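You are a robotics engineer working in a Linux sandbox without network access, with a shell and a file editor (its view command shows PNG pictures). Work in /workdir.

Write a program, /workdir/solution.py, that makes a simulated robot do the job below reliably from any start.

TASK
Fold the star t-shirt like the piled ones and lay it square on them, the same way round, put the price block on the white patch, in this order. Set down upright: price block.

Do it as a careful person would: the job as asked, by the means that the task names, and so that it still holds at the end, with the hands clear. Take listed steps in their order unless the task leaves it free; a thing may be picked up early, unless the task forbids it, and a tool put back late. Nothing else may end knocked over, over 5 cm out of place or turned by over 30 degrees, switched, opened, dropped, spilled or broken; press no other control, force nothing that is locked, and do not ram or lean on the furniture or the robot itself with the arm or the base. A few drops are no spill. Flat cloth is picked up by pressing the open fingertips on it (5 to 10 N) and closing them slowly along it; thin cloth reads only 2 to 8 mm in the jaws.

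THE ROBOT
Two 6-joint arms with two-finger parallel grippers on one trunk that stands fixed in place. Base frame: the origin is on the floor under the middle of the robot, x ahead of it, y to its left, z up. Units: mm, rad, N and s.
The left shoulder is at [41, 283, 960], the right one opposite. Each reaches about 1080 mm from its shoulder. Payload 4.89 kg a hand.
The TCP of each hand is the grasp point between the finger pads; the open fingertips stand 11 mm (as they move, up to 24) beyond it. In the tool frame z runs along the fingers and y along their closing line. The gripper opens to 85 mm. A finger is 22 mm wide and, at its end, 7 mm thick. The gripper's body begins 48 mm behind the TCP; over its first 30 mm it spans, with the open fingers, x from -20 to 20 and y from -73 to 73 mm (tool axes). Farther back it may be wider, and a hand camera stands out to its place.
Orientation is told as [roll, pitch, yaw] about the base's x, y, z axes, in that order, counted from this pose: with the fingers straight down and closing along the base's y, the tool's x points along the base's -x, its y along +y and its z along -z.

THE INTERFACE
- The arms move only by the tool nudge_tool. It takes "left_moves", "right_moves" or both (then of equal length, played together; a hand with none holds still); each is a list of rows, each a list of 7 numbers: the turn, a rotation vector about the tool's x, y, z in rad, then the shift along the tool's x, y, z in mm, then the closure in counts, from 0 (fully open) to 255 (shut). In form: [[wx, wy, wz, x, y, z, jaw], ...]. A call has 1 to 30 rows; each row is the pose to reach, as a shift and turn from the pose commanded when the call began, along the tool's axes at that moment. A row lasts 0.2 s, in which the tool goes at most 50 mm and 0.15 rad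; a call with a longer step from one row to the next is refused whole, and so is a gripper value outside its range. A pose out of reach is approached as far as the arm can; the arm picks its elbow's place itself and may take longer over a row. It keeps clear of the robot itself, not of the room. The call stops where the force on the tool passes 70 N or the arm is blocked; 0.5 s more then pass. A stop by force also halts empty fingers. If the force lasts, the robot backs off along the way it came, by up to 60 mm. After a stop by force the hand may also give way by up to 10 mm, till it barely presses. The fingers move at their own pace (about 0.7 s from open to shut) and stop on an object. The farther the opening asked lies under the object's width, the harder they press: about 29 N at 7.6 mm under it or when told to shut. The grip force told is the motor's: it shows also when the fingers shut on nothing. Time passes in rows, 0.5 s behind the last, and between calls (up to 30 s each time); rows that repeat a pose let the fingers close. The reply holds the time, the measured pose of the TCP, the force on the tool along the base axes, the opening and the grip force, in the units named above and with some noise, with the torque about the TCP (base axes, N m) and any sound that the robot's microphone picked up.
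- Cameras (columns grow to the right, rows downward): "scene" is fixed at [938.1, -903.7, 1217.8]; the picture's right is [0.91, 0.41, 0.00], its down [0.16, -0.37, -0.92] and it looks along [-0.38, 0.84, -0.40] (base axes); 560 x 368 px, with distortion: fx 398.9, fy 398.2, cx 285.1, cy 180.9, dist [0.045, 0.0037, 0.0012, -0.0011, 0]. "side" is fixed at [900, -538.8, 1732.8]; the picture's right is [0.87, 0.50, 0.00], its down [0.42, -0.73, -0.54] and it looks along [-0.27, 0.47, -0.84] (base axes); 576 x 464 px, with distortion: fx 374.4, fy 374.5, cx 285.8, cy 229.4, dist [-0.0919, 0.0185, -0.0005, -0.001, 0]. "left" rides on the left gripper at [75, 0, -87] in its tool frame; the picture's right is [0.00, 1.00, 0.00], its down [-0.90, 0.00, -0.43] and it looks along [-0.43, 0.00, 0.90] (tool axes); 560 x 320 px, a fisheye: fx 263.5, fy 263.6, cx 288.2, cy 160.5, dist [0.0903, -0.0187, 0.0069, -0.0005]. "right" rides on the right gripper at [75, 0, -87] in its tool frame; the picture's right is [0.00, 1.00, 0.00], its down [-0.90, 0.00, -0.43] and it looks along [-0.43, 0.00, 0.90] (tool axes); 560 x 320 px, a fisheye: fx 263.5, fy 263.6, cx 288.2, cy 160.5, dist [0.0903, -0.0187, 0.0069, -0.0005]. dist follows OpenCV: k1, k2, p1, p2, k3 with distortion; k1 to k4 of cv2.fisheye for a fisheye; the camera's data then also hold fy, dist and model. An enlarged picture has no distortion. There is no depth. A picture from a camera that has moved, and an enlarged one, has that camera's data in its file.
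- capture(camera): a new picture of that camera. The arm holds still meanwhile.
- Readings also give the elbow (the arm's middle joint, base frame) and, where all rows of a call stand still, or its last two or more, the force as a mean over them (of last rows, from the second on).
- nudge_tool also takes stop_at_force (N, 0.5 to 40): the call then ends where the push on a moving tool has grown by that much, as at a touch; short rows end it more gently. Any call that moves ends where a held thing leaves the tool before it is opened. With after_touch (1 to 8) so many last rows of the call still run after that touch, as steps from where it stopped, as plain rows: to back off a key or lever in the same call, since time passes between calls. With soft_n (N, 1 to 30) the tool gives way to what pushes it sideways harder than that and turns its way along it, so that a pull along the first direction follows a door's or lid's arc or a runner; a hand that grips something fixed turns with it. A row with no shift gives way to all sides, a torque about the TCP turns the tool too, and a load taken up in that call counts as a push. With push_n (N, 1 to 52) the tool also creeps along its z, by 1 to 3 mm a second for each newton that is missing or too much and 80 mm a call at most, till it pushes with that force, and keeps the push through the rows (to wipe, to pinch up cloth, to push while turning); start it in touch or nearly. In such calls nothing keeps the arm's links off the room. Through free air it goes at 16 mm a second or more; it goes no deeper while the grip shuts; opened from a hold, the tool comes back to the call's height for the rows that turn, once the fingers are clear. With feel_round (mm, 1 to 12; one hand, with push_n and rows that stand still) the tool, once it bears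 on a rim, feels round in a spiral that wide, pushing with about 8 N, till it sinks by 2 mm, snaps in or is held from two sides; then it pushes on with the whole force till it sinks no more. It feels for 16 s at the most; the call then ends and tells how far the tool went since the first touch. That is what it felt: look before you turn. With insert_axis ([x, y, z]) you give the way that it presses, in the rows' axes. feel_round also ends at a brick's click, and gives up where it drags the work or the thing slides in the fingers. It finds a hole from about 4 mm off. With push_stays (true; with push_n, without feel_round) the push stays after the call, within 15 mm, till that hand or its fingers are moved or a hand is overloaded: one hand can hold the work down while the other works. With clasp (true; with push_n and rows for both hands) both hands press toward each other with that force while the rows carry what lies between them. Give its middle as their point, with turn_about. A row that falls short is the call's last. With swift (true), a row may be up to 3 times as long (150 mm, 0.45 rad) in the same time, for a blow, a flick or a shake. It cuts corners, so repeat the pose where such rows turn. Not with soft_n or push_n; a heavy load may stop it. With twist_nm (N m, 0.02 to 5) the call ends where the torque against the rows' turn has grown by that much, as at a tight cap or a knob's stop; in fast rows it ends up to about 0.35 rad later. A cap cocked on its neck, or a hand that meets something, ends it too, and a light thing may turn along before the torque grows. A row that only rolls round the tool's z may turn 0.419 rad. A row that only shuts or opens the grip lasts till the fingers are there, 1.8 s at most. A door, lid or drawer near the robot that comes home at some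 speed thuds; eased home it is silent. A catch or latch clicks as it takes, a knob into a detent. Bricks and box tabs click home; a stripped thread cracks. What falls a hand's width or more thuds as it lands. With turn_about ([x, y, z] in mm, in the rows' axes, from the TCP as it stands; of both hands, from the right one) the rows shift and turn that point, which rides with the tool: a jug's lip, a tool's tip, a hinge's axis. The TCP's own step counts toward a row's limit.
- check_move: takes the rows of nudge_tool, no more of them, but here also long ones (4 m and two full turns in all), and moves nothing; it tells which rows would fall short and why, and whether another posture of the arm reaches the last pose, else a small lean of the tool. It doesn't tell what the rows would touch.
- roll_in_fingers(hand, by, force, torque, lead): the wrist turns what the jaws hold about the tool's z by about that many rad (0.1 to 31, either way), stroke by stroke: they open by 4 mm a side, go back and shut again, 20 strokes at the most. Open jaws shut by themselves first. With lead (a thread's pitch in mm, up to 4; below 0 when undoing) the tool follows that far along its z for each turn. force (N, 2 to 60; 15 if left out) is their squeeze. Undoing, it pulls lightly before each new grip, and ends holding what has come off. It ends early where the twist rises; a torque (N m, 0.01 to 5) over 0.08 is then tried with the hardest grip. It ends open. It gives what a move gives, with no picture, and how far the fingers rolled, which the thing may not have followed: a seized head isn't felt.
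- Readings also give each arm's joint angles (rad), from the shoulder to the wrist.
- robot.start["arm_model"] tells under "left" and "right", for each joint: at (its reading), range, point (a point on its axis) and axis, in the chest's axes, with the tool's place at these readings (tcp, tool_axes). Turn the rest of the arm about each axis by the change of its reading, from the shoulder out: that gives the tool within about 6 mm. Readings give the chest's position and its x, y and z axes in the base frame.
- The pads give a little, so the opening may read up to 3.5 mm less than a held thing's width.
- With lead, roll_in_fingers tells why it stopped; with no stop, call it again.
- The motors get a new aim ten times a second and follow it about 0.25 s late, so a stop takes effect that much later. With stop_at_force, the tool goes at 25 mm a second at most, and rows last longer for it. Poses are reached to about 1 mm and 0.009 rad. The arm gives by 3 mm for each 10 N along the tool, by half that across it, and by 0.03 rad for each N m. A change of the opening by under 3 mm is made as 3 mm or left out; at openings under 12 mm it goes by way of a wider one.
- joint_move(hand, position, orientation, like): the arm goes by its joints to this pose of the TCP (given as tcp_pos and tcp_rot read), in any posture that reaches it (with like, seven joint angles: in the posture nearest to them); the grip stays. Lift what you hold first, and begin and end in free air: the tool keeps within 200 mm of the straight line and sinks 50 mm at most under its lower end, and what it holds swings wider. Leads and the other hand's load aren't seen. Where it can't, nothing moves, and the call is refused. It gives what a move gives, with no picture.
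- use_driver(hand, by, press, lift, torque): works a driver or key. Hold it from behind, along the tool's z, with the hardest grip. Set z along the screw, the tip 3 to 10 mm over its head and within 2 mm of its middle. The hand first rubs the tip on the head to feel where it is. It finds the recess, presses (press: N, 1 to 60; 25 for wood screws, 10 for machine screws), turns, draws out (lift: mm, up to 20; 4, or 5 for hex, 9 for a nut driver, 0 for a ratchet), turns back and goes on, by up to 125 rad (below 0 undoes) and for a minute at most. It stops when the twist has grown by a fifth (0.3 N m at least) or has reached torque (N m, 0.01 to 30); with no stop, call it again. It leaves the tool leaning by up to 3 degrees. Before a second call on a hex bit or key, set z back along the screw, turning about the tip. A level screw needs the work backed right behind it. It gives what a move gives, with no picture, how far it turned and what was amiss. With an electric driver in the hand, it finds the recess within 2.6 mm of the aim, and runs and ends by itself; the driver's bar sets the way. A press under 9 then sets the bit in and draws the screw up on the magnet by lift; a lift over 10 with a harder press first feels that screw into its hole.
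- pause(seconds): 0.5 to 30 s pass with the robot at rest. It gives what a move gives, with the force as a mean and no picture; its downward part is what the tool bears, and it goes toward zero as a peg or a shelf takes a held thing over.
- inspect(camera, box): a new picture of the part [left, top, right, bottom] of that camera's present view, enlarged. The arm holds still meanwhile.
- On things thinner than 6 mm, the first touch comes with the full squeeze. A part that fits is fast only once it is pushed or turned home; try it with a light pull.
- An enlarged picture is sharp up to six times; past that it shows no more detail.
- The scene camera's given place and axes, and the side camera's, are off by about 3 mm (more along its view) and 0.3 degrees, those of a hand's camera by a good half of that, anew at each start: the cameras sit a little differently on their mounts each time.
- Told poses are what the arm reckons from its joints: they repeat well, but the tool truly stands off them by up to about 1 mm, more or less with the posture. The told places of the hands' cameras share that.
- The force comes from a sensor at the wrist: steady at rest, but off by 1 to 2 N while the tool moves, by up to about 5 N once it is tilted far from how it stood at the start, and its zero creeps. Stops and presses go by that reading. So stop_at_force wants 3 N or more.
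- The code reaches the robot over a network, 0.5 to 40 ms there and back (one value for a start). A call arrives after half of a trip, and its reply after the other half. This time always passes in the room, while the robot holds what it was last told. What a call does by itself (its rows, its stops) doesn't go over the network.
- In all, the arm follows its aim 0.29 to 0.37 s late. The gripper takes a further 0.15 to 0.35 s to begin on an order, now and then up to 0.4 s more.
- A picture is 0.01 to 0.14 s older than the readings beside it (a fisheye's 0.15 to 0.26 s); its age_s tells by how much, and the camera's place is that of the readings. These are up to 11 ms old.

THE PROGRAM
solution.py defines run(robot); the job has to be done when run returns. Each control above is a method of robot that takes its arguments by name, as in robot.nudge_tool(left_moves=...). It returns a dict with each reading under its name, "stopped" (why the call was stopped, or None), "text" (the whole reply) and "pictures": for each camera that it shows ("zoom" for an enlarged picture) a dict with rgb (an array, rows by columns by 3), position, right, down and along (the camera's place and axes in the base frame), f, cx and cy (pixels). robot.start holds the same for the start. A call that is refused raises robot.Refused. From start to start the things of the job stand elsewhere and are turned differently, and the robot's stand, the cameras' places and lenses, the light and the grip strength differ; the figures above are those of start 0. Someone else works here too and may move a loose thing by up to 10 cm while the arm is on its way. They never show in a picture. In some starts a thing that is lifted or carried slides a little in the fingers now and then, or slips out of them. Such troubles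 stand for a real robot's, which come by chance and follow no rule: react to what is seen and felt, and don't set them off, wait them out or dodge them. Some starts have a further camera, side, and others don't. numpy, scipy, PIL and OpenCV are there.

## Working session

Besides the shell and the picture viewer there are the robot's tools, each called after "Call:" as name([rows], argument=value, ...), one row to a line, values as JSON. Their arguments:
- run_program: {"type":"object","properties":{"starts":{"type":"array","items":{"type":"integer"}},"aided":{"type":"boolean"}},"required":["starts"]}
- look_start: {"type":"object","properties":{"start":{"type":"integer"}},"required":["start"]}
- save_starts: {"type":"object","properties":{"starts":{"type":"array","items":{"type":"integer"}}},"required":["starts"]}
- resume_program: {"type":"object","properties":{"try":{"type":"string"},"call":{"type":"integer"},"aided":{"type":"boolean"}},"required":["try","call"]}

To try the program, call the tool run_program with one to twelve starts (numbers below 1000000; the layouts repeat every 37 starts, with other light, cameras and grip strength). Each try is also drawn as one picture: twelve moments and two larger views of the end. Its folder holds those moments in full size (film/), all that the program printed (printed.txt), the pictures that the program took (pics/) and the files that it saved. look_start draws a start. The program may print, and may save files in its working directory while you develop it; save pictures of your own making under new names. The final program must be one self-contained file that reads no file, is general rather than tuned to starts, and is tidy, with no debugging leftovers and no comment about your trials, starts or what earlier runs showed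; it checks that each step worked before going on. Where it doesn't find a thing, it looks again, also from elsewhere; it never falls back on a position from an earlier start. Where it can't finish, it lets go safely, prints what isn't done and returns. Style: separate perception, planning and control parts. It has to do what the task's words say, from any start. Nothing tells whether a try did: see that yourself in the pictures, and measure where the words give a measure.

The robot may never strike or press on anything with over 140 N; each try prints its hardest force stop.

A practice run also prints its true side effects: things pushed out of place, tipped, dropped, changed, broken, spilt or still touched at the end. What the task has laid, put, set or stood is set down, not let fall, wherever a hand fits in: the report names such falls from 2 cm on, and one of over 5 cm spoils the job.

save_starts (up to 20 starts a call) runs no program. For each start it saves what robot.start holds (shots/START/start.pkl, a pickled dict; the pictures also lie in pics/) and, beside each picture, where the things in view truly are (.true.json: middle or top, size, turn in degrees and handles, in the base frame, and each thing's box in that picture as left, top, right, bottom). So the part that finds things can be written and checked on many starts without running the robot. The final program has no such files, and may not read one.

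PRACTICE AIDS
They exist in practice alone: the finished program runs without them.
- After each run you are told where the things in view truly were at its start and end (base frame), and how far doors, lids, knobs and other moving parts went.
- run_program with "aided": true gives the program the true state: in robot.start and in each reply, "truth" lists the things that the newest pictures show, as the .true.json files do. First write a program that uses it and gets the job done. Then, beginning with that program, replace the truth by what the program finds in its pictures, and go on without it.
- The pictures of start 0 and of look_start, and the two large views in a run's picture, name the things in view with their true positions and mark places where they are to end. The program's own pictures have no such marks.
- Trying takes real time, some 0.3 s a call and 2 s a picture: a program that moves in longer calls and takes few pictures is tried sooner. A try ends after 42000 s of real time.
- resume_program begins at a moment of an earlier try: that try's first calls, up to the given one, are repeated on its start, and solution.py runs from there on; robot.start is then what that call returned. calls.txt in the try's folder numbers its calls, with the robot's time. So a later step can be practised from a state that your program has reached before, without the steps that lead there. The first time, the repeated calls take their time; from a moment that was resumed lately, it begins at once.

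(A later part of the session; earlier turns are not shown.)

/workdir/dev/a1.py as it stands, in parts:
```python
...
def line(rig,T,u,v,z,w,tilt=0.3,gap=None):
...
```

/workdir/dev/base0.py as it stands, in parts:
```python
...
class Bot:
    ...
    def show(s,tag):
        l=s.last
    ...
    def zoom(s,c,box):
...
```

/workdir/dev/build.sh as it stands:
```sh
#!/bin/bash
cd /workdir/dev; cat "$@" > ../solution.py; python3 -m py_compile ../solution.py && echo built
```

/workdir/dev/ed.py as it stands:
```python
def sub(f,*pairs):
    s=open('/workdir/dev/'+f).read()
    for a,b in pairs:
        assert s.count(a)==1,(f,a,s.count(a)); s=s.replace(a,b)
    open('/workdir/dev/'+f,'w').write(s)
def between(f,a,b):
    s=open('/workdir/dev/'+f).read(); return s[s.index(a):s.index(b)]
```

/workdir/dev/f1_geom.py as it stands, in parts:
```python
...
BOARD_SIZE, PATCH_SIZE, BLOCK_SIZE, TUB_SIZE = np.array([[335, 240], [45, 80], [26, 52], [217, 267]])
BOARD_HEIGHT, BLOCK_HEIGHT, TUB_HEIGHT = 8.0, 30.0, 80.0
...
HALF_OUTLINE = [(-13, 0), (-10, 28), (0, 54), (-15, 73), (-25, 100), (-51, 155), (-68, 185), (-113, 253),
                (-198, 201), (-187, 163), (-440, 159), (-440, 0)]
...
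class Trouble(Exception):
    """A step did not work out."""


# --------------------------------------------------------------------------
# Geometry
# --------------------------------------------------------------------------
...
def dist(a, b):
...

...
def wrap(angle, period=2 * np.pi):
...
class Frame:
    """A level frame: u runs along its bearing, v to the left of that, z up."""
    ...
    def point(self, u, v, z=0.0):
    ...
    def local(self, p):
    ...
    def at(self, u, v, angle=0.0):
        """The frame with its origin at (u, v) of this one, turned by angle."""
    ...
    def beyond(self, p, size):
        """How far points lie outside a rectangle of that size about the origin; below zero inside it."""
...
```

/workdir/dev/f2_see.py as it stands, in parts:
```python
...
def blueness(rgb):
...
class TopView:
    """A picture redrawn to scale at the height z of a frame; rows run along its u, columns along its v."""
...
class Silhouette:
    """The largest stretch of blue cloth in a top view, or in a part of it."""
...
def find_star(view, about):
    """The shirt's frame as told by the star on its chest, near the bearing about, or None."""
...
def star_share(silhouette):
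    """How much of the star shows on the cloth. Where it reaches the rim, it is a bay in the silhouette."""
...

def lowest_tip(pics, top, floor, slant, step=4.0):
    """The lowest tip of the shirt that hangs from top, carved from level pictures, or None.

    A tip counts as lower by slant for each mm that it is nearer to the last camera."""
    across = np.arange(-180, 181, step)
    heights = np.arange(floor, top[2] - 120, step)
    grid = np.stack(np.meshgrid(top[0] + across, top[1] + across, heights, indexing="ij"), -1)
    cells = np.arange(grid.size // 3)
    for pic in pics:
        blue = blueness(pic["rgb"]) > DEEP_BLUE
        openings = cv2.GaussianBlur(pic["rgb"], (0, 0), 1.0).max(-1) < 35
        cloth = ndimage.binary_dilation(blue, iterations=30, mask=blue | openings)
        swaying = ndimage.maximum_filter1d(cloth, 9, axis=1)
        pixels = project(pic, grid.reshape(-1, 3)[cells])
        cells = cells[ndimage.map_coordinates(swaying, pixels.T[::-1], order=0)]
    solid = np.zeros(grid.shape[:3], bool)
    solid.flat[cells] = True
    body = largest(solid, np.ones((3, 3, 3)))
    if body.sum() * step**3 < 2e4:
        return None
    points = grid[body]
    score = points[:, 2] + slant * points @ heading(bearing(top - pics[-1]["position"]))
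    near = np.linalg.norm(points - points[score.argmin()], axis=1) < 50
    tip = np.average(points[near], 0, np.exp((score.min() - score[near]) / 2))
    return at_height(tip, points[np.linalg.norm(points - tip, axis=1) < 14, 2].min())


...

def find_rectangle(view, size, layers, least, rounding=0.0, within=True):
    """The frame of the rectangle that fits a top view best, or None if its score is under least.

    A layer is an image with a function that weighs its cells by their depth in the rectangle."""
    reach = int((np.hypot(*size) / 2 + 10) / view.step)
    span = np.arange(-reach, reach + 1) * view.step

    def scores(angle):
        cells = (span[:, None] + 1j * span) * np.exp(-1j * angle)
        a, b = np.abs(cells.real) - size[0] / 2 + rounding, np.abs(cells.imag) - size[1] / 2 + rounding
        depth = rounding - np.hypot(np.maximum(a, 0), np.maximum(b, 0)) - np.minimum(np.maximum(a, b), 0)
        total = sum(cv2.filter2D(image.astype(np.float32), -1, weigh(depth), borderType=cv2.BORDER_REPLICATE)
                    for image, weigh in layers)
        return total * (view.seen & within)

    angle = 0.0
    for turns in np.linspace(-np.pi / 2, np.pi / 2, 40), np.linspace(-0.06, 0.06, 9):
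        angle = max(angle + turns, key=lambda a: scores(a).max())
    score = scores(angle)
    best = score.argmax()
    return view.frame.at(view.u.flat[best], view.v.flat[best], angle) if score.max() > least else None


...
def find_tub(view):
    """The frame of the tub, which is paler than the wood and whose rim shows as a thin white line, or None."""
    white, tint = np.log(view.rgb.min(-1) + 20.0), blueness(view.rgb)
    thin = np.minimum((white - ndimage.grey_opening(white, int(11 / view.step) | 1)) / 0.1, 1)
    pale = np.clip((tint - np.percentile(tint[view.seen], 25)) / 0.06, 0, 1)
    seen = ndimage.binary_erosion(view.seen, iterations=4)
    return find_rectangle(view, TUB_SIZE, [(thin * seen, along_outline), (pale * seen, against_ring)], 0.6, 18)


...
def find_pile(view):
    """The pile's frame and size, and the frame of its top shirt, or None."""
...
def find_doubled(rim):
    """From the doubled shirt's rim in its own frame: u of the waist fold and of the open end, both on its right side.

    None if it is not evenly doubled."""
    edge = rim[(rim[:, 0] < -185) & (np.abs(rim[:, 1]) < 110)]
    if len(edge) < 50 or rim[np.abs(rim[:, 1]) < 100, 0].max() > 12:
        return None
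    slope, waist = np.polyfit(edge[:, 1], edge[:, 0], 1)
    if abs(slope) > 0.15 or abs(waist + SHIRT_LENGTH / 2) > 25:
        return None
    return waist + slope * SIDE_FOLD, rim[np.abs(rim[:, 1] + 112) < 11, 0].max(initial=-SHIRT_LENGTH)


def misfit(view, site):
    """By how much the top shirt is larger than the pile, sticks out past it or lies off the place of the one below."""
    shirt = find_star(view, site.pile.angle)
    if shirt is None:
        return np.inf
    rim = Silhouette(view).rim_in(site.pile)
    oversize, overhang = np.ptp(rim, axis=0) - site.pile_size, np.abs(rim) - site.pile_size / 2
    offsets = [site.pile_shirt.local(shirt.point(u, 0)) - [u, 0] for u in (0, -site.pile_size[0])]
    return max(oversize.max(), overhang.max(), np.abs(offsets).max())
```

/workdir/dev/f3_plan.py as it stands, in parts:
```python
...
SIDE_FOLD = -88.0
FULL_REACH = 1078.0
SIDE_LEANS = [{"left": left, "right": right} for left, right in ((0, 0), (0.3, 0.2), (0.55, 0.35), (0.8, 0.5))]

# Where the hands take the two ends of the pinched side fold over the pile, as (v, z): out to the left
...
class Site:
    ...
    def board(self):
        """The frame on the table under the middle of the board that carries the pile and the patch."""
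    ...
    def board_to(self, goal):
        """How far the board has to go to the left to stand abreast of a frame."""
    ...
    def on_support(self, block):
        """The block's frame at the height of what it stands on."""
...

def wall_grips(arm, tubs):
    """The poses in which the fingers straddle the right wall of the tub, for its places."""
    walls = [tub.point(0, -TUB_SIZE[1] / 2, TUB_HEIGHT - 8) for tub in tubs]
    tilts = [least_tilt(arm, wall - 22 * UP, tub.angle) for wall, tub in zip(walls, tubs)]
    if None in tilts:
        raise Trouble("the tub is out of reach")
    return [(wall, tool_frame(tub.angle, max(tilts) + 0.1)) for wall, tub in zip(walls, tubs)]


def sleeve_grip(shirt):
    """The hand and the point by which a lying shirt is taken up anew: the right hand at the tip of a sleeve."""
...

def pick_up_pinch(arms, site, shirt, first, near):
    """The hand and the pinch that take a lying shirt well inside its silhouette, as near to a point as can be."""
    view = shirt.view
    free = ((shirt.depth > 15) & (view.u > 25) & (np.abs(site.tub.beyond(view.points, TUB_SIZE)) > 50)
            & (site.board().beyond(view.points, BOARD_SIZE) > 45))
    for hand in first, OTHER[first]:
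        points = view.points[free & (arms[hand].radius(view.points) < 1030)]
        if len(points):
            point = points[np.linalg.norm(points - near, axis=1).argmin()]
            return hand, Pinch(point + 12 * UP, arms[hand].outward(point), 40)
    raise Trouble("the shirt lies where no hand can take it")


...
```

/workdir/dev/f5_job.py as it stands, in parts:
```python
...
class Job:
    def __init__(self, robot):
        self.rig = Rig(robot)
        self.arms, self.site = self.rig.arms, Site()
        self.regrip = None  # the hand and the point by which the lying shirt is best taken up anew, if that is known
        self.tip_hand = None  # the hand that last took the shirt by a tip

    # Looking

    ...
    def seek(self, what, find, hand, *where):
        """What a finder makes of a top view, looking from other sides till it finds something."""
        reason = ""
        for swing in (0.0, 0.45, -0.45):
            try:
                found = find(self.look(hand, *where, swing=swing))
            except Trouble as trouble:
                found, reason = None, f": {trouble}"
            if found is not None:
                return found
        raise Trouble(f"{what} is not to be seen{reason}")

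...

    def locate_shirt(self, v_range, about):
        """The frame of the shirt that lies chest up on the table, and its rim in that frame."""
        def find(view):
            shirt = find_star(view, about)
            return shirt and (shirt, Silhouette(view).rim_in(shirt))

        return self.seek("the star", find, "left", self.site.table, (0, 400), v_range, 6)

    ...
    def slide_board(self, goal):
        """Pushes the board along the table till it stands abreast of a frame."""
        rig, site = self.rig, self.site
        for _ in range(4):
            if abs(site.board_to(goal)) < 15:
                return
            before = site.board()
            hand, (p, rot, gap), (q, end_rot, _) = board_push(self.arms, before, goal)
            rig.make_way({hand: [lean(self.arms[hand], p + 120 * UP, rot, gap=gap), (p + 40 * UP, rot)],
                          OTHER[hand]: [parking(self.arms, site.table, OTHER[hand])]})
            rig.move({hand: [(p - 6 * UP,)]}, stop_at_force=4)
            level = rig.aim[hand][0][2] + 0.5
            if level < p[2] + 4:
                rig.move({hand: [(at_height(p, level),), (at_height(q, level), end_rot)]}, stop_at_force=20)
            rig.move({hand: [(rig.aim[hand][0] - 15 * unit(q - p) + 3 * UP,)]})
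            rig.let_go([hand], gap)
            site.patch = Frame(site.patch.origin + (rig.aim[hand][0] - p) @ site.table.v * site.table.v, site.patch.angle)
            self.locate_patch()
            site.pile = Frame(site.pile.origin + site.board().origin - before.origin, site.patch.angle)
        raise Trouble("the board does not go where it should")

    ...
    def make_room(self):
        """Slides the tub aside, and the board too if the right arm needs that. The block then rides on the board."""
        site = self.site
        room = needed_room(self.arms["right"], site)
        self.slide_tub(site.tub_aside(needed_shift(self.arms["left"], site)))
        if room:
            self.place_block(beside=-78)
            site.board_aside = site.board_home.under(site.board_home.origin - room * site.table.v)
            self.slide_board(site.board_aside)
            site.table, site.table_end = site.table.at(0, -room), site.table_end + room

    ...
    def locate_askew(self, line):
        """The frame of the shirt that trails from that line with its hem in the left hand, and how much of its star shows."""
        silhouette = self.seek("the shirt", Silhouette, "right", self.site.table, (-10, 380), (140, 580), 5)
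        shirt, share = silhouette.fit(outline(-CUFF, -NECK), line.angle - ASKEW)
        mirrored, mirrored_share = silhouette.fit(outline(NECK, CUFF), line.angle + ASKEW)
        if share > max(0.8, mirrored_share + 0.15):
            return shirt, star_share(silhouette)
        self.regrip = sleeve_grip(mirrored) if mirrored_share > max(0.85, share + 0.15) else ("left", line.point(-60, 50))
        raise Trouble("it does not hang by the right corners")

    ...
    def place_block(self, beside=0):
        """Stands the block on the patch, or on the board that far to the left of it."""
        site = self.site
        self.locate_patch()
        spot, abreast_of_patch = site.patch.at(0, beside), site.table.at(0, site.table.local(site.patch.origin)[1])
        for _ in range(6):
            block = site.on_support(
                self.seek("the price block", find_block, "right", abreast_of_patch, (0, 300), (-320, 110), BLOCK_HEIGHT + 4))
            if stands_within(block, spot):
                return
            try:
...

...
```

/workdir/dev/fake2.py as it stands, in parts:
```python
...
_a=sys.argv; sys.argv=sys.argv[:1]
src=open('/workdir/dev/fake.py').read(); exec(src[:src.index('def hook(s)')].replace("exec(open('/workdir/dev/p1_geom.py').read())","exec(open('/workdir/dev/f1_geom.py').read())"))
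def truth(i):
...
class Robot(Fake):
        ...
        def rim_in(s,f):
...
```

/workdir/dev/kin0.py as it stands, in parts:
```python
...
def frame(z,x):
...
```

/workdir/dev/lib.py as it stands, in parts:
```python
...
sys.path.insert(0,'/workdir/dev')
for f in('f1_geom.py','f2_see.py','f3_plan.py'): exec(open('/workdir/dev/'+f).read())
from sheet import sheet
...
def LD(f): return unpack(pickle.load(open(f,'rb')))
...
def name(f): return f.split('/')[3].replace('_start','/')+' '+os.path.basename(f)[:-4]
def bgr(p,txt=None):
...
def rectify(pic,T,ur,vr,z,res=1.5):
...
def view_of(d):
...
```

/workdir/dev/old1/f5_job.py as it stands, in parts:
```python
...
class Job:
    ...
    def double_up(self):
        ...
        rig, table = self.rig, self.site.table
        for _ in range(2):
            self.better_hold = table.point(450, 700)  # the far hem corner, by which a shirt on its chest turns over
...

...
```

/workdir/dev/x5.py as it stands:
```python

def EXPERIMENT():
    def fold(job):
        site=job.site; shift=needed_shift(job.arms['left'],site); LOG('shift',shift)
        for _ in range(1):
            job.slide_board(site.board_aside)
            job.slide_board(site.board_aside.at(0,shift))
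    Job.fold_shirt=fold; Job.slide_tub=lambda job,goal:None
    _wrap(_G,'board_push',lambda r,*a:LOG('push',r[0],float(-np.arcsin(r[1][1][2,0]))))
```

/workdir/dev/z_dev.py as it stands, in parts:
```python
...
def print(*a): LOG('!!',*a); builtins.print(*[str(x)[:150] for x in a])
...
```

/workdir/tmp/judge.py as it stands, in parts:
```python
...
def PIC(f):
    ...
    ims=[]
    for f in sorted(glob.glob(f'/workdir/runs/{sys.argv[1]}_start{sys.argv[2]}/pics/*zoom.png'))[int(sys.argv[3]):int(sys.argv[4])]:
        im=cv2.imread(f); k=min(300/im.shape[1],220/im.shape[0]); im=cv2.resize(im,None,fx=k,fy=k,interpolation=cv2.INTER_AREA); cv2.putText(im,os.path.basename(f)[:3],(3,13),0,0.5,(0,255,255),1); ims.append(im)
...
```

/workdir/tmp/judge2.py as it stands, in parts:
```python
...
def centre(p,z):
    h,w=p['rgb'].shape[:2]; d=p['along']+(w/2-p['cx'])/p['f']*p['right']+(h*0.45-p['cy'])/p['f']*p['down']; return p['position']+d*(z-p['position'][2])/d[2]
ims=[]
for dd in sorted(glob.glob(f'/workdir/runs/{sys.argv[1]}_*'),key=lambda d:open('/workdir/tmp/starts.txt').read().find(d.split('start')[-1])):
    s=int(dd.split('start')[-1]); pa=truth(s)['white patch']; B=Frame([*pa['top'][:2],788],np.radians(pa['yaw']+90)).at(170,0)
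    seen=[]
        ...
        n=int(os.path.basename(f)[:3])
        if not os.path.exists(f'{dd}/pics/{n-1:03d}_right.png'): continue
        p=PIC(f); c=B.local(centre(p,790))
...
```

View /workdir/tmp/s.jpg

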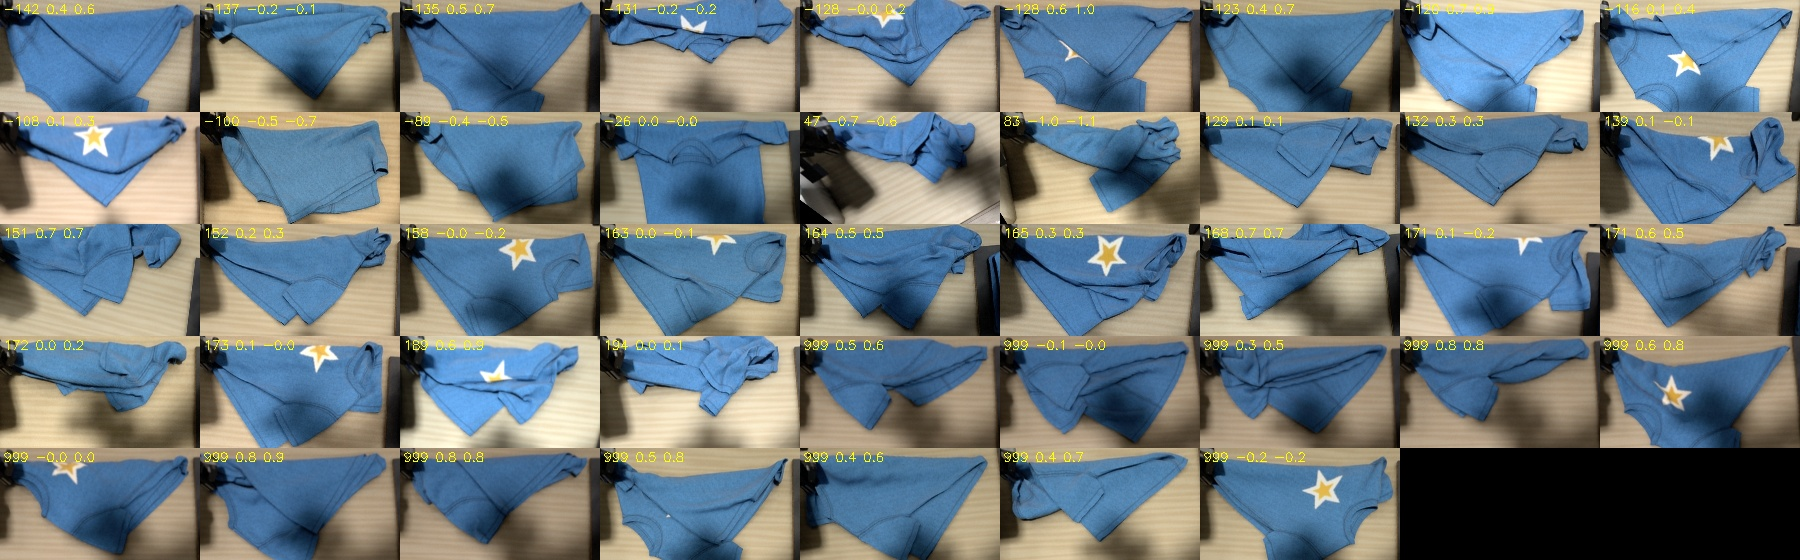

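```bash
cd /workdir; cat > tmp/t_mis.py <<'EOF'
import sys; sys.path.insert(0,'/workdir/tmp')
from judge import *
def centre(p,z):
    h,w=p['rgb'].shape[:2]; d=p['along']+(w/2-p['cx'])/p['f']*p['right']+(h*0.45-p['cy'])/p['f']*p['down']; return p['position']+d*(z-p['position'][2])/d[2]
ims=[]
def rep(s,p0,p,B):
    P,size,S0=find_pile(TopView(p0,B,(-160,160),(-150,150)))
    v=TopView(p,P,(-160,160),(-140,140),25,1.5); S=find_star(v,P.angle); sil=Silhouette(v); rim=sil.rim_in(P); rs=sil.rim_in(S)
    off=np.array([S0.local(S.point(u,0))-[u,0] for u in(0,-size[0])])
    print(s,'over',(np.ptp(rim,axis=0)-size).round(),'hang',(np.abs(rim)-size/2).max(0).round(),'off',off.round().ravel(),'past',rs[:,0].max().round(),'mid',rs[np.abs(rs[:,1])<25,0].max().round(),'ang',round(np.degrees(S.angle-P.angle),1))
    return bgr(rectify(p,P,(-150,150),(-135,135),10,0.9),str(s))
for dd in sorted(glob.glob(f'/workdir/runs/03[25]_*')):
    s=int(dd.split('start')[-1]); pa=truth(s)['white patch']; B=Frame([*pa['top'][:2],788],np.radians(pa['yaw']+90)).at(170,0)
    seen=[]
    for f in sorted(glob.glob(dd+'/pics/*zoom.png')):
        n=int(os.path.basename(f)[:3])
        if not os.path.exists(f'{dd}/pics/{n-1:03d}_right.png'): continue
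        p=PIC(f); c=B.local(centre(p,790))
        if abs(c[0])<70 and -200<c[1]<180 and find_pile(TopView(p,B.at(0,c[1]),(-160,160),(-150,150))): seen.append((p,B.at(0,c[1]),n))
    if len(seen)>=3: rep(s,seen[-2][0],seen[-1][0],seen[-2][1])
    if s==435810: ims.append(rep(s,seen[1][0],seen[2][0],seen[1][1]))
    if s==348146: print([x[2] for x in seen]); ims+=[bgr(rectify(x[0],x[1],(-150,150),(-135,135),0,0.9)) for x in seen[:2]]; v=TopView(seen[1][0],B,(-160,160),(-150,150)); ims.append(cv2.cvtColor(np.clip(blueness(v.rgb)*500,0,255).astype(np.uint8)[::-1,::-1].copy(),cv2.COLOR_GRAY2BGR))
show(ims,4,300)
EOF
python3 tmp/t_mis.py
```

```text
3626 over [17. -2.] hang [26. -1.] off [-0.  8. -0. -3.] past -19.0 mid -25.0 ang 3.1
3628 over [9. 8.] hang [8. 8.] off [ 2. -4.  2. -5.] past -3.0 mid -19.0 ang 0.4
3629 over [4. 8.] hang [5. 9.] off [ 1.  1.  1. -1.] past -13.0 mid -20.0 ang 0.5
3635 over [ 6. 19.] hang [ 7. 14.] off [-5. 10. -5.  2.] past -5.0 mid -10.0 ang 2.1
3637 over [7. 7.] hang [7. 8.] off [-3.  9. -3. -5.] past -5.0 mid -5.0 ang 3.7
3640 over [6. 8.] hang [6. 7.] off [-4.  5. -4.  4.] past -7.0 mid -19.0 ang 0.4
3643 over [2. 2.] hang [4. 2.] off [-6. 19. -5.  2.] past -1.0 mid -6.0 ang 4.6
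3646 over [10.  7.] hang [7. 6.] off [-2. -3. -2.  2.] past 0.0 mid -12.0 ang -1.1
3647 over [ 6. -1.] hang [3. 1.] off [-8. 15. -7. -1.] past 7.0 mid 0.0 ang 4.3
3659 over [19. -9.] hang [23. -3.] off [-1. 12. -1. -1.] past -9.0 mid -14.0 ang 3.5
123595 over [11. 16.] hang [10. 10.] off [-3. -2. -3.  3.] past 3.0 mid -6.0 ang -1.5
24223 over [ 8. 10.] hang [8. 9.] off [  7. -10.   7.  -4.] past -11.0 mid -19.0 ang -1.7
348146 over [ 0. -0.] hang [4. 5.] off [-8. -7. -7.  1.] past -2.0 mid -11.0 ang -2.0
[21, 116, 147]
435810 over [17. 12.] hang [12. 10.] off [-10.   6. -10.   7.] past 12.0 mid 3.0 ang -0.2
435810 over [25.  6.] hang [24.  6.] off [  1. -24.   5.  14.] past 3.0 mid -8.0 ang -10.1
496593 over [12. 12.] hang [7. 7.] off [ 6.  2.  6. -3.] past -9.0 mid -17.0 ang 1.2
666118 over [15.  4.] hang [12.  3.] off [-3.  2. -3. -0.] past -1.0 mid -11.0 ang 0.6
697015 over [11.  9.] hang [12.  5.] off [-1.  4. -1. -6.] past -5.0 mid -17.0 ang 2.5
841060 over [6. 5.] hang [14.  5.] off [-3.  5. -3. -3.] past -13.0 mid -26.0 ang 2.0
855031 over [4. 6.] hang [12.  3.] off [-11.  11. -11.   2.] past -9.0 mid -13.0 ang 2.4
958279 over [7. 7.] hang [14.  5.] off [-11.   5. -11.  -2.] past -4.0 mid -11.0 ang 2.1
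982076 over [ 1. 16.] hang [ 1. 11.] off [3. 6. 3. 1.] past -11.0 mid -22.0 ang 1.3
```

```bash
cd /workdir/dev; cat > /tmp/e.py <<'EOF'
import sys; sys.path.insert(0,'/workdir/dev')
from ed import *
sub('f2_see.py',
("def lowest_tip(",'''def taper(silhouette, frame):
    """The logarithm of how much more cloth lies at the silhouette's left end than at its right end."""
    v = frame.local(silhouette.view.points[silhouette.mask])[:, 1]
    return np.log(np.sum(v > v.max() - 100) / np.sum(v < v.min() + 100))


def lowest_tip('''),
("0].max() > 12:","0].max() > 10:"),
('''    """By how much the top shirt is larger than the pile, sticks out past it or lies off the place of the one below."""''',
 '''    """By how much the top shirt is larger than the pile, sticks out past it or its own collar, or lies off the one below."""'''),
("    return max(oversize.max(), overhang.max(), np.abs(offsets).max())",
 "    past_collar = silhouette.rim_in(shirt)[:, 0].max() - HALF_OUTLINE[0][0]\n    return max(oversize.max(), overhang.max(), past_collar, np.abs(offsets).max())"),
("    rim = Silhouette(view).rim_in(site.pile)\n","    silhouette = Silhouette(view)\n    rim = silhouette.rim_in(site.pile)\n"))
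sub('f3_plan.py',
("def wall_grips(",'''def hinders_push(block, board):
    """Whether the block stands where the fingers come down to push the board to the left."""
    return board.at(5, -BOARD_SIZE[1] / 2 - 40).beyond(block.origin, np.array([185, 80])) < 0


def wall_grips('''),
("def pick_up_pinch(",'''def hem_side(thinning, misses):
    """The side, 1 for the left, on which the hem of a badly laid shirt is taken to lie.

    A thin right end speaks for the right, and so does each miss after taking it to be on the left."""
    return -1 if thinning + 0.3 * misses**2 > 0.55 else 1


def pick_up_pinch('''),
("FULL_REACH = 1078.0\n","FULL_REACH = 1078.0\nBESIDE_PATCH = -78.0  # where the block rides on the board\n"))
sub('f5_job.py',
("        self.tip_hand = None  # the hand that last took the shirt by a tip\n",
 "        self.tip_hand = None  # the hand that last took the shirt by a tip\n        self.misses = 0  # how often in a row a badly laid shirt was taken up on the left\n"),
("    def locate_shirt(",'''    def locate_block(self):
        site = self.site
        abreast_of_patch = site.table.at(0, site.table.local(site.patch.origin)[1])
        return site.on_support(
            self.seek("the price block", find_block, "right", abreast_of_patch, (0, 300), (-320, 110), BLOCK_HEIGHT + 4))

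    def locate_shirt('''),
("""        spot, abreast_of_patch = site.patch.at(0, beside), site.table.at(0, site.table.local(site.patch.origin)[1])
""","""        spot = self.site.patch.at(0, beside)
"""),
('''that far to the left of it."""
        site = self.site
''','''that far to the left of it."""
'''),
("""            block = site.on_support(
                self.seek("the price block", find_block, "right", abreast_of_patch, (0, 300), (-320, 110), BLOCK_HEIGHT + 4))
""","""            block = self.locate_block()
"""),
("self.place_block(beside=-78)","self.place_block(BESIDE_PATCH)"),
("""            before = site.board()
""","""            if site.board_to(goal) > 0 and hinders_push(self.locate_block(), site.board()):
                self.place_block(BESIDE_PATCH)
            before = site.board()
"""),
("""            return shirt, star_share(silhouette)
        self.regrip = sleeve_grip(mirrored) if mirrored_share > max(0.85, share + 0.15) else ("left", line.point(-60, 50))
""","""            self.misses = 0
            return shirt, star_share(silhouette)
        if mirrored_share > max(0.85, share + 0.15):
            self.regrip, self.misses = sleeve_grip(mirrored), 0
        else:
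            side = hem_side(taper(silhouette, line), self.misses)
            self.regrip, self.misses = ("left", line.point(-60, 50 * side)), self.misses + 1 if side > 0 else 0
"""))
sub('x5.py',("range(1)","range(2)"))
EOF
python3 /tmp/e.py; ./build.sh f1_geom.py f2_see.py f3_plan.py f4_rig.py f5_job.py z_dev.py x5.py; cd ..; sed -i 's/    return L,a,m,\[round(np.log((q>k).*/    return L,a,m,[round(np.log((q>130).sum()\/(q<-130).sum()),1),round(taper(s,L),1)]/; s/^show.*/print([(int(h),float(c[0]),float(c[1])) for h,c,im in rows])/' tmp/t_end2.py; python3 tmp/t_end2.py; REDO=1 python3 dev/fake2.py 1 14 21 24 12 34 | sed "s/\"{[^}]*}\",\? \?//g" | cut -c1-330; sed -n 26,60p runs/035_start982076/calls.txt | tr '\n' ';'
```

```text
built
[[-0.5 -0.3 -0.1  0.1  0.4]
 [-0.6 -0.3 -0.1  0.1  0.4]]
[(-141, 0.6, 0.6), (-137, -0.1, -0.1), (-135, 0.7, 0.5), (-131, -0.2, -0.1), (-127, 0.2, 0.2), (-127, 1.0, 1.0), (-123, 0.7, 0.6), (-119, 0.9, 0.6), (-115, 0.4, 0.5), (-108, 0.3, 0.2), (-99, -0.7, -0.4), (-88, -0.5, -0.5), (-26, -0.0, 0.1), (46, -0.6, -0.5), (83, -1.1, -0.9), (129, 0.1, 0.1), (131, 0.3, 0.4), (138, -0.1, 0.2), (150, 0.7, 0.4), (151, 0.3, 0.3), (157, -0.2, -0.1), (162, -0.1, -0.2), (163, 0.5, 0.3), (164, 0.3, 0.2), (167, 0.7, 0.7), (170, -0.2, -0.2), (170, 0.5, 0.3), (171, 0.2, 0.1), (173, -0.0, -0.2), (189, 0.9, 0.5), (193, 0.1, 0.0), (999, 0.6, 0.4), (999, -0.0, 0.0), (999, 0.5, 0.4), (999, 0.8, 0.8), (999, 0.8, 0.8), (999, 0.0, -0.0), (999, 0.9, 0.7), (999, 0.8, 0.7), (999, 0.8, 0.7), (999, 0.6, 0.6), (999, 0.7, 0.6), (999, -0.2, -0.0)]
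1 t 426.8 cpu 12 bad 2 [(175.5, 'near', 13), (358.6, 'near', 13)] ['fold [186.0, 520.0] 0.0', 'push 130 0.2 r 76.0', 'push -130 0.0 r 76.0', 'fold [186.0, 520.0] 0.0', 'push 130 0.2 r 76.0', 'push -130 0.0 r 76.0'] ['The shirt is taken up anew: it lies 40 mm off the pile.'] 
14 t 427.6 cpu 12 bad 0 [] ['fold [186.0, 520.0] 0.0', 'push 130 0.2 r 76.0', 'push -130 0.2 r 76.0', 'fold [186.0, 520.0] 0.0', 'push 130 0.2 r 76.0', 'push -130 0.2 r 76.0'] ['The shirt is taken up anew: it lies 40 mm off the pile.'] 
21 t 428.0 cpu 9 bad 2 [(175.3, 'near', 5), (358.7, 'near', 5)] ['fold [186.0, 520.0] 0.0', 'push 130 0.2 r 76.0', 'push -130 0.2 r 76.0', 'fold [186.0, 520.0] 0.0', 'push 130 0.2 r 76.0', 'push -130 0.2 r 76.0'] ['The shirt is taken up anew: it lies 40 mm off the pile.'] 
24 t 427.8 cpu 9 bad 2 [(175.9, 'near', 12), (358.4, 'near', 12)] ['fold [186.0, 480.0] 0.0', 'push 100 0.2 r 76.0', 'push -100 0.15 r 76.0', 'fold [186.0, 480.0] 0.0', 'push 100 0.2 r 76.0', 'push -100 0.15 r 76.0'] ['The shirt is taken up anew: it lies 40 mm off the pile.'] 
12 t 408.5 cpu 10 bad 2 [(138.2, 'near', 15), (299.6, 'near', 15)] ['push -150 0.2 l 76.0', 'fold [186.0, 290.0] 0.0', 'fold [186.0, 290.0] 0.0', 'push 150 0.2 r 76.0'] ['The shirt is taken up anew: it lies 40 mm off the pile.'] 
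34 t 406.2 cpu 12 bad 0 [] ['fold [186.0, 480.0] 0.0', 'push 100 0.2 r 76.0', 'push -100 0.7 l 76.0', 'fold [186.0, 480.0] 0.0', 'push 100 0.2 r 76.0', 'push -100 0.7 l 76.0'] ['The shirt is taken up anew: it lies 40 mm off the pile.'] 
26 23.3 s inspect;27 26.3 s nudge_tool;28 28.6 s nudge_tool;29 30.0 s nudge_tool;30 31.7 s nudge_tool;31 31.7 s check_move;32 34.5 s nudge_tool;33 34.5 s check_move;34 37.2 s nudge_tool;35 37.2 s capture;36 37.2 s inspect;37 40.9 s nudge_tool;38 43.1 s nudge_tool;39 44.5 s nudge_tool;40 44.6 s check_move;41 47.6 s nudge_tool;42 47.6 s check_move;43 50.9 s nudge_tool;44 50.9 s capture;45 51.0 s inspect;46 54.5 s nudge_tool;47 56.8 s nudge_tool;48 58.2 s nudge_tool;49 58.3 s check_move;50 61.3 s nudge_tool;51 61.4 s check_move;52 64.6 s nudge_tool;53 64.6 s capture;54 64.7 s inspect;55 65.0 s check_move;56 67.5 s nudge_tool;57 67.5 s capture;58 67.5 s inspect;59 70.4 s nudge_tool;60 75.1 s nudge_tool;
```

```bash
cd /workdir; sed -i 's/thinning + 0.3 \* misses\*\*2 > 0.55/thinning + 0.3 * misses**2 > 0.5/' dev/f3_plan.py; cat > tmp/t_tub.py <<'EOF'
import sys; sys.path.insert(0,'/workdir/tmp')
from judge import *
fs=sorted(glob.glob('/workdir/runs/035_start982076/pics/*zoom.png')); T=Frame([650,-260,741],0); ims=[]
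for f in fs[4:8]+fs[-7:-4]:
    p=PIC(f); v=TopView(p,T,(-10,430),(870-530,870+70),80,2.0); t=find_tub(v); print(f[-12:],t and (t.origin.round(),round(np.degrees(t.angle),1)))
    im=bgr(rectify(p,T,(0,440),(480,960),80,1.6),f[-12:])
    if t: cv2.polylines(im,[np.int32([((np.array([440,960])-T.local(t.point(a*108,b*133)))/1.6)[::-1] for a,b in((1,1),(1,-1),(-1,-1),(-1,1))])],True,(0,0,255))
    ims.append(im)
show(ims[:6],6,300)
EOF
python3 tmp/t_tub.py; for r in runs/032*; do awk '/== make_room/{f=1} /== pick_up/{f=0} f&&/t=/{printf "%s ",$(NF)} END{print ""}' $r/log.txt; done
```

```text
029_zoom.png (array([912., 444., 741.]), np.float64(-4.0))
042_zoom.png (array([888., 516., 741.]), np.float64(-90.0))
053_zoom.png (array([890., 516., 741.]), np.float64(-90.9))
064_zoom.png (array([888., 514., 741.]), np.float64(-90.9))
34.0 34.0 2.6 2.6 30.0 85.1 
34.0 33.6 3.2 2.8 30.0 85.2 
34.0 34.0 2.8 2.8 30.0 85.2 
33.9 33.9 2.9 2.9 30.1 84.8 
34.3 34.3 2.7 2.7 30.0 85.0 
34.4 34.4 2.9 2.9 30.0 85.2 
34.0 34.0 2.7 2.7 30.0 85.3 
34.4 34.4 2.8 2.8 30.0 85.2 
33.5 33.5 2.8 2.8 30.0 85.2 
33.8 33.8 2.9 2.9 29.9 85.3 
33.7 33.7 2.6 2.6 30.0 85.1 
33.4 33.4 2.7 2.7 30.0 85.1 Traceback (most recent call last):
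  File "/workdir/tmp/t_tub.py", line 5, in <module>
    p=PIC(f); v=TopView(p,T,(-10,430),(870-530,870+70),80,2.0); t=find_tub(v); print(f[-12:],t and (t.origin.round(),round(np.degrees(t.angle),1)))
                                                                  ~~~~~~~~^^^
  File "<string>", line 230, in find_tub
    return _quantile_unchecked(
        a, q, axis, out, overwrite_input, method, keepdims, weights)
    return _ureduce(a,
                    func=_quantile_ureduce_func,
    ...<5 lines>...
                    overwrite_input=overwrite_input,
                    method=method)
    r = func(a, **kwargs)
    result = _quantile(arr,
                       quantiles=q,
    ...<2 lines>...
                       out=out,
                       weights=wgt)
    slices_having_nans = np.isnan(arr[-1, ...])
                                  ~~~^^^^^^^^^
IndexError: index -1 is out of bounds for axis 0 with size 0
```

```bash
cd /workdir; sed -i 's/fs\[4:8\]+fs\[-7:-4\]/fs[4:9]/' tmp/t_tub.py; python3 tmp/t_tub.py
```

```text
029_zoom.png (array([912., 444., 741.]), np.float64(-4.0))
042_zoom.png (array([888., 516., 741.]), np.float64(-90.0))
053_zoom.png (array([890., 516., 741.]), np.float64(-90.9))
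064_zoom.png (array([888., 514., 741.]), np.float64(-90.9))
068_zoom.png (array([912., 542., 741.]), np.float64(-0.6))
```

View /workdir/tmp/s.jpg

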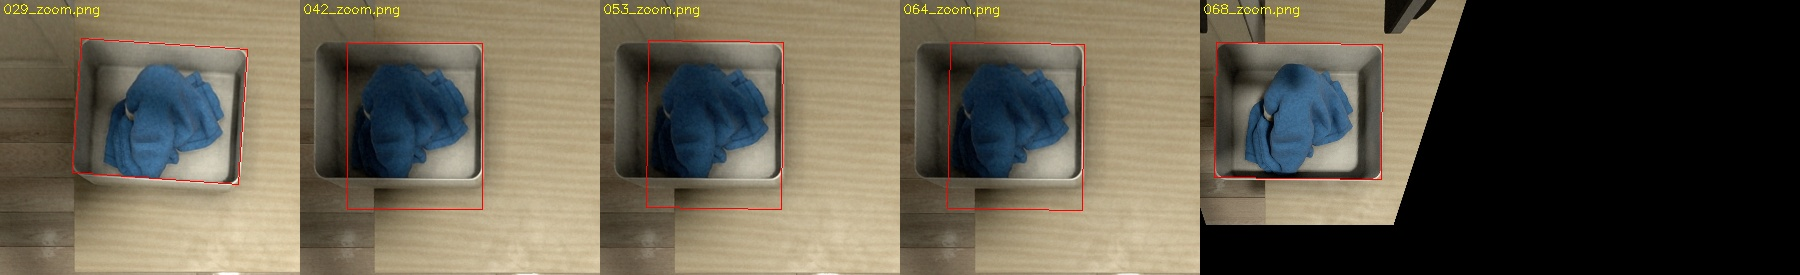

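```bash
cd /workdir/dev; cat > /tmp/e.py <<'EOF'
import sys; sys.path.insert(0,'/workdir/dev')
from ed import *
sub('f2_see.py',
("def find_rectangle(view, size, layers, least, rounding=0.0, within=True):\n    \"\"\"The frame of the rectangle that fits a top view best, or None if its score is under least.",
 "def find_rectangle(view, size, layers, least, rounding=0.0, within=True, swing=np.pi / 2):\n    \"\"\"The frame of the rectangle, turned by swing at most, that fits a top view best; None if it scores under least."),
("np.linspace(-np.pi / 2, np.pi / 2, 40)","np.linspace(-swing, swing, 41)"),
("(pale * seen, against_ring)], 0.6, 18)","(pale * seen, against_ring)], 0.6, 18, swing=1.0)"))
sub('f1_geom.py',('''    """A step did not work out."""
''','''    """A step did not work out."""


MISHAPS = Trouble, ValueError, IndexError  # the latter two come from measuring something that is not there
'''))
sub('f5_job.py',
("""            except Trouble as trouble:
                found, reason""","""            except MISHAPS as trouble:
                found, reason"""),
("""            except Trouble as trouble:
                print(f"The shirt is""","""            except MISHAPS as trouble:
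                print(f"The shirt is"""),
("""    except Trouble as trouble:
        print(f"Not done""","""    except MISHAPS as trouble:
        print(f"Not done"""))
EOF
python3 /tmp/e.py; cd ..; cat > tmp/t_reg.py <<'EOF'
import sys; sys.path.insert(0,'/workdir/dev')
from lib import *
E={'tub':[],'patch':[],'block':[]}
for f in sorted(glob.glob('/workdir/runs/02[5-7]_*/d/*.pkl')+glob.glob('/workdir/runs/03[2-4]_*/d/*.pkl')):
    if not any(k in f for k in('survey','make_room','return_tub','place_block','slide_board')): continue
    d=LD(f)
    if 'ur' not in d or not isinstance(d['truth'],list): continue
    k={(10,410):'tub',(-80,80):'patch',(0,300):'block'}.get(tuple(d['ur']))
    if not k: continue
    t=next((x for x in d['truth'] if x['name']=={'tub':'white tub','patch':'white patch','block':'price block'}[k]),None)
    r=globals()['find_'+k](view_of(d))
    if r is None: print('none',k,name(f)); continue
    if not t: continue
    e=(dist(r.origin[:2],t.get('centre',t.get('top'))[:2]),abs(np.degrees(wrap(r.angle-np.radians(t['yaw']+90),np.pi)))); E[k].append(e)
    if e[0]>9 or e[1]>6: print(k,name(f),np.round(e,1))
for k,e in E.items(): print(k,len(e),np.max(e,0).round(1))
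EOF
python3 tmp/t_tub.py; time python3 tmp/t_reg.py; cd dev; sed -i 's/range(2)/range(1)/' x5.py; ./build.sh f1_geom.py f2_see.py f3_plan.py f4_rig.py f5_job.py z_dev.py x5.py
```

```text
029_zoom.png (array([912., 444., 741.]), np.float64(-3.7))
042_zoom.png (array([912., 540., 741.]), np.float64(0.0))
053_zoom.png (array([912., 538., 741.]), np.float64(0.0))
064_zoom.png (array([912., 538., 741.]), np.float64(0.0))
068_zoom.png (array([912., 542., 741.]), np.float64(0.0))
none block 027/3596 047_place_block
block 027/3596 048_place_block [ 2.6 11.3]
built
Traceback (most recent call last):
  File "/workdir/tmp/t_reg.py", line 16, in <module>
    for k,e in E.items(): print(k,len(e),np.max(e,0).round(1))
                                         ~~~~~~^^^^^
    return _wrapreduction(a, np.maximum, 'max', axis, None, out,
                          keepdims=keepdims, initial=initial, where=where)
    return ufunc.reduce(obj, axis, dtype, out, **passkwargs)
           ~~~~~~~~~~~~^^^^^^^^^^^^^^^^^^^^^^^^^^^^^^^^^^^^^
ValueError: zero-size array to reduction operation maximum which has no identity

real	2m0.202s
user	1m47.173s
sys	0m11.895s
```

```bash
cd /workdir; grep -n "price block" runs/027_start3596/log.txt | cut -c1-120; ls runs/027_start3596/d | tail -5; cat > tmp/t_reg2.py <<'EOF'
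import sys; sys.path.insert(0,'/workdir/dev')
from lib import *
n=0
for dd in sorted(glob.glob('/workdir/runs/02[5-7]_*')+glob.glob('/workdir/runs/03[2-4]_*')):
    old=[eval(l[13:]) for l in open(dd+'/log.txt') if l.startswith('seek the tub')]
    ds=[d for d in(LD(f) for f in sorted(glob.glob(dd+'/d/*.pkl')) if any(k in f for k in('survey','make_room','return_tub'))) if tuple(d.get('ur',()))==(10,410)]
    for d,o in zip(ds,old):
        r=find_tub(view_of(d)); n+=1
        if r is None or dist(r.origin,o[0])>4 or abs(np.degrees(r.angle)-o[1])>1.5: print(dd,o,r and (r.origin,r.angle))
print(n)
EOF
python3 tmp/t_reg2.py; python3 dev/grid.py 027 3596 place_block:all 330 5
```

```text
235:seek the price block ([721, -344, 741], 2.8)
240:!! The price block: the load slipped out of a hand.
243:seek the price block ([746, -295, 741], 2.8)
253:seek the price block ([654, -141, 741], 13.8)
044_place_block.pkl
045_place_block.pkl
046_place_block.pkl
047_place_block.pkl
048_place_block.pkl
174
```

Call:
run_program(starts=[3758,3738,3761], aided=true)

```text
start 3758: the program ran to its end; ended at 117 s after 102 calls; force stops 0; side effects: none; picture: runs/036_start3758/film.png
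truly, at the start (base frame, mm): blue star t-shirt middle [878.0, 274.0, 778.0], its own corners (two of the hem, then the upper outer ends) [[815.0, 301.0, 746.0], [867.0, 278.0, 745.0], [867.0, 176.0, 745.0], [857.0, 372.0, 749.0]], the middle of its top edge [958.0, 234.0, 745.0], 21% lying open; price block middle [796.0, -499.0, 755.0], turned 81.0 degrees; white patch top [706.0, -330.0, 748.0], turned -89.0 degrees; white tub middle [871.0, 273.0, 780.0], turned -113.0 degrees; folded blue t-shirt middle [878.0, -332.0, 779.0], turned -88.0 degrees; black stall board middle [843.0, -328.0, 744.0], turned -89.0 degrees
truly, at the end (base frame, mm): blue star t-shirt middle [878.0, 274.0, 778.0], its own corners (two of the hem, then the upper outer ends) [[815.0, 301.0, 746.0], [867.0, 278.0, 745.0], [867.0, 176.0, 745.0], [857.0, 372.0, 749.0]], the middle of its top edge [958.0, 234.0, 745.0], 21% lying open; price block middle [705.0, -329.0, 763.0], turned 91.0 degrees; white patch top [706.0, -330.0, 748.0], turned -89.0 degrees; folded blue t-shirt middle [879.0, -331.0, 779.0], turned -87.0 degrees; black stall board middle [844.0, -327.0, 744.0], turned -89.0 degrees; white tub middle [871.0, 273.0, 780.0], turned -113.0 degrees; folded blue t-shirt middle [889.0, -325.0, 758.0], turned -90.0 degrees

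start 3738: the program ran to its end; ended at 117 s after 102 calls; force stops 0; side effects: none; picture: runs/036_start3738/film.png
truly, at the start (base frame, mm): blue star t-shirt middle [900.0, 373.0, 778.0], its own corners (two of the hem, then the upper outer ends) [[835.0, 352.0, 746.0], [888.0, 369.0, 745.0], [957.0, 293.0, 745.0], [818.0, 432.0, 749.0]], the middle of its top edge [986.0, 397.0, 745.0], 21% lying open; price block middle [833.0, -511.0, 755.0], turned 90.0 degrees; white patch top [748.0, -326.0, 748.0], turned -89.0 degrees; white tub middle [895.0, 368.0, 780.0], turned -72.0 degrees
truly, at the end (base frame, mm): blue star t-shirt middle [900.0, 373.0, 778.0], its own corners (two of the hem, then the upper outer ends) [[835.0, 352.0, 746.0], [888.0, 369.0, 745.0], [957.0, 293.0, 745.0], [818.0, 432.0, 749.0]], the middle of its top edge [986.0, 397.0, 745.0], 21% lying open; price block middle [747.0, -323.0, 763.0], turned 91.0 degrees; white patch top [748.0, -323.0, 748.0], turned -89.0 degrees; white tub middle [895.0, 368.0, 780.0], turned -72.0 degrees; folded blue t-shirt middle [921.0, -323.0, 779.0], turned -87.0 degrees; black stall board middle [886.0, -319.0, 744.0], turned -89.0 degrees; folded blue t-shirt middle [931.0, -318.0, 758.0], turned -90.0 degrees

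start 3761: the program ran to its end; ended at 113 s after 102 calls; force stops 0; side effects: none; picture: runs/036_start3761/film.png
truly, at the start (base frame, mm): blue star t-shirt middle [868.0, 312.0, 778.0], its own corners (two of the hem, then the upper outer ends) [[805.0, 340.0, 746.0], [856.0, 317.0, 745.0], [856.0, 215.0, 745.0], [846.0, 411.0, 749.0]], the middle of its top edge [947.0, 272.0, 745.0], 21% lying open; price block middle [779.0, -446.0, 755.0], turned 99.0 degrees; white patch top [712.0, -270.0, 748.0], turned -90.0 degrees; white tub middle [860.0, 312.0, 780.0], turned -114.0 degrees; folded blue t-shirt middle [884.0, -275.0, 779.0], turned -89.0 degrees; black stall board middle [849.0, -270.0, 744.0], turned -90.0 degrees; folded blue t-shirt middle [894.0, -271.0, 758.0], turned -91.0 degrees
truly, at the end (base frame, mm): blue star t-shirt middle [868.0, 312.0, 778.0], its own corners (two of the hem, then the upper outer ends) [[805.0, 340.0, 746.0], [856.0, 317.0, 745.0], [856.0, 215.0, 745.0], [846.0, 411.0, 749.0]], the middle of its top edge [947.0, 272.0, 745.0], 21% lying open; price block middle [713.0, -269.0, 763.0], turned 90.0 degrees; white patch top [712.0, -270.0, 748.0], turned -90.0 degrees; folded blue t-shirt middle [884.0, -273.0, 779.0], turned -88.0 degrees; white tub middle [860.0, 312.0, 780.0], turned -114.0 degrees; black stall board middle [849.0, -269.0, 744.0], turned -90.0 degrees; folded blue t-shirt middle [894.0, -268.0, 758.0], turned -91.0 degrees
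```

```bash
cd /workdir/dev; ./build.sh f1_geom.py f2_see.py f3_plan.py f4_rig.py f5_job.py; mkdir -p old9; cp f[1-5]_*.py old9/; cd ..; python3 - <<'EOF'
import sys; sys.path.insert(0,'/workdir/tmp')
from judge import *
print([(x,x%37) for x in eval(open('tmp/starts.txt').read())[12:24]])
# exercise the changed measuring code on saved pictures
ns={}; exec(open('solution.py').read(),ns); F=ns['Frame']
site=ns['Site'](); B=F([882,-170,788],0)
site.pile,site.pile_size,site.pile_shirt=ns['find_pile'](ns['TopView'](PIC('runs/035_start435810/pics/510_zoom.png'),B,(-160,160),(-150,150)))
print(ns['misfit'](ns['TopView'](PIC('runs/035_start435810/pics/537_zoom.png'),site.pile,(-160,160),(-140,140),25),site))
job=ns['Job'].__new__(ns['Job']); job.site=site; site.table=T=F([650,-330,741],0); job.misses=0
for n in(205,248,290,332,443,505,545):
    job.look=lambda *a,**k:ns['TopView'](PIC(f'runs/035_start93446/pics/{n}_zoom.png'),T,(-30,400),(120,600),5)
    try: job.locate_askew(T.at(300,375)); print(n,'ok')
    except ns['Trouble']: print(n,job.regrip[0],T.local(job.regrip[1]).round(),job.misses)
EOF
```

```text
built
[(202409, 19), (428131, 4), (198811, 10), (374642, 17), (634255, 1), (197775, 10), (300121, 14), (312892, 20), (730136, 15), (649257, 18), (90343, 26), (680708, 19)]
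24.78836534990785
205 left [240. 425.] 1
248 left [240. 325.] 0
290 left [240. 425.] 1
332 ok
443 left [240. 325.] 0
505 left [240. 325.] 0
545 left [240. 425.] 1
```

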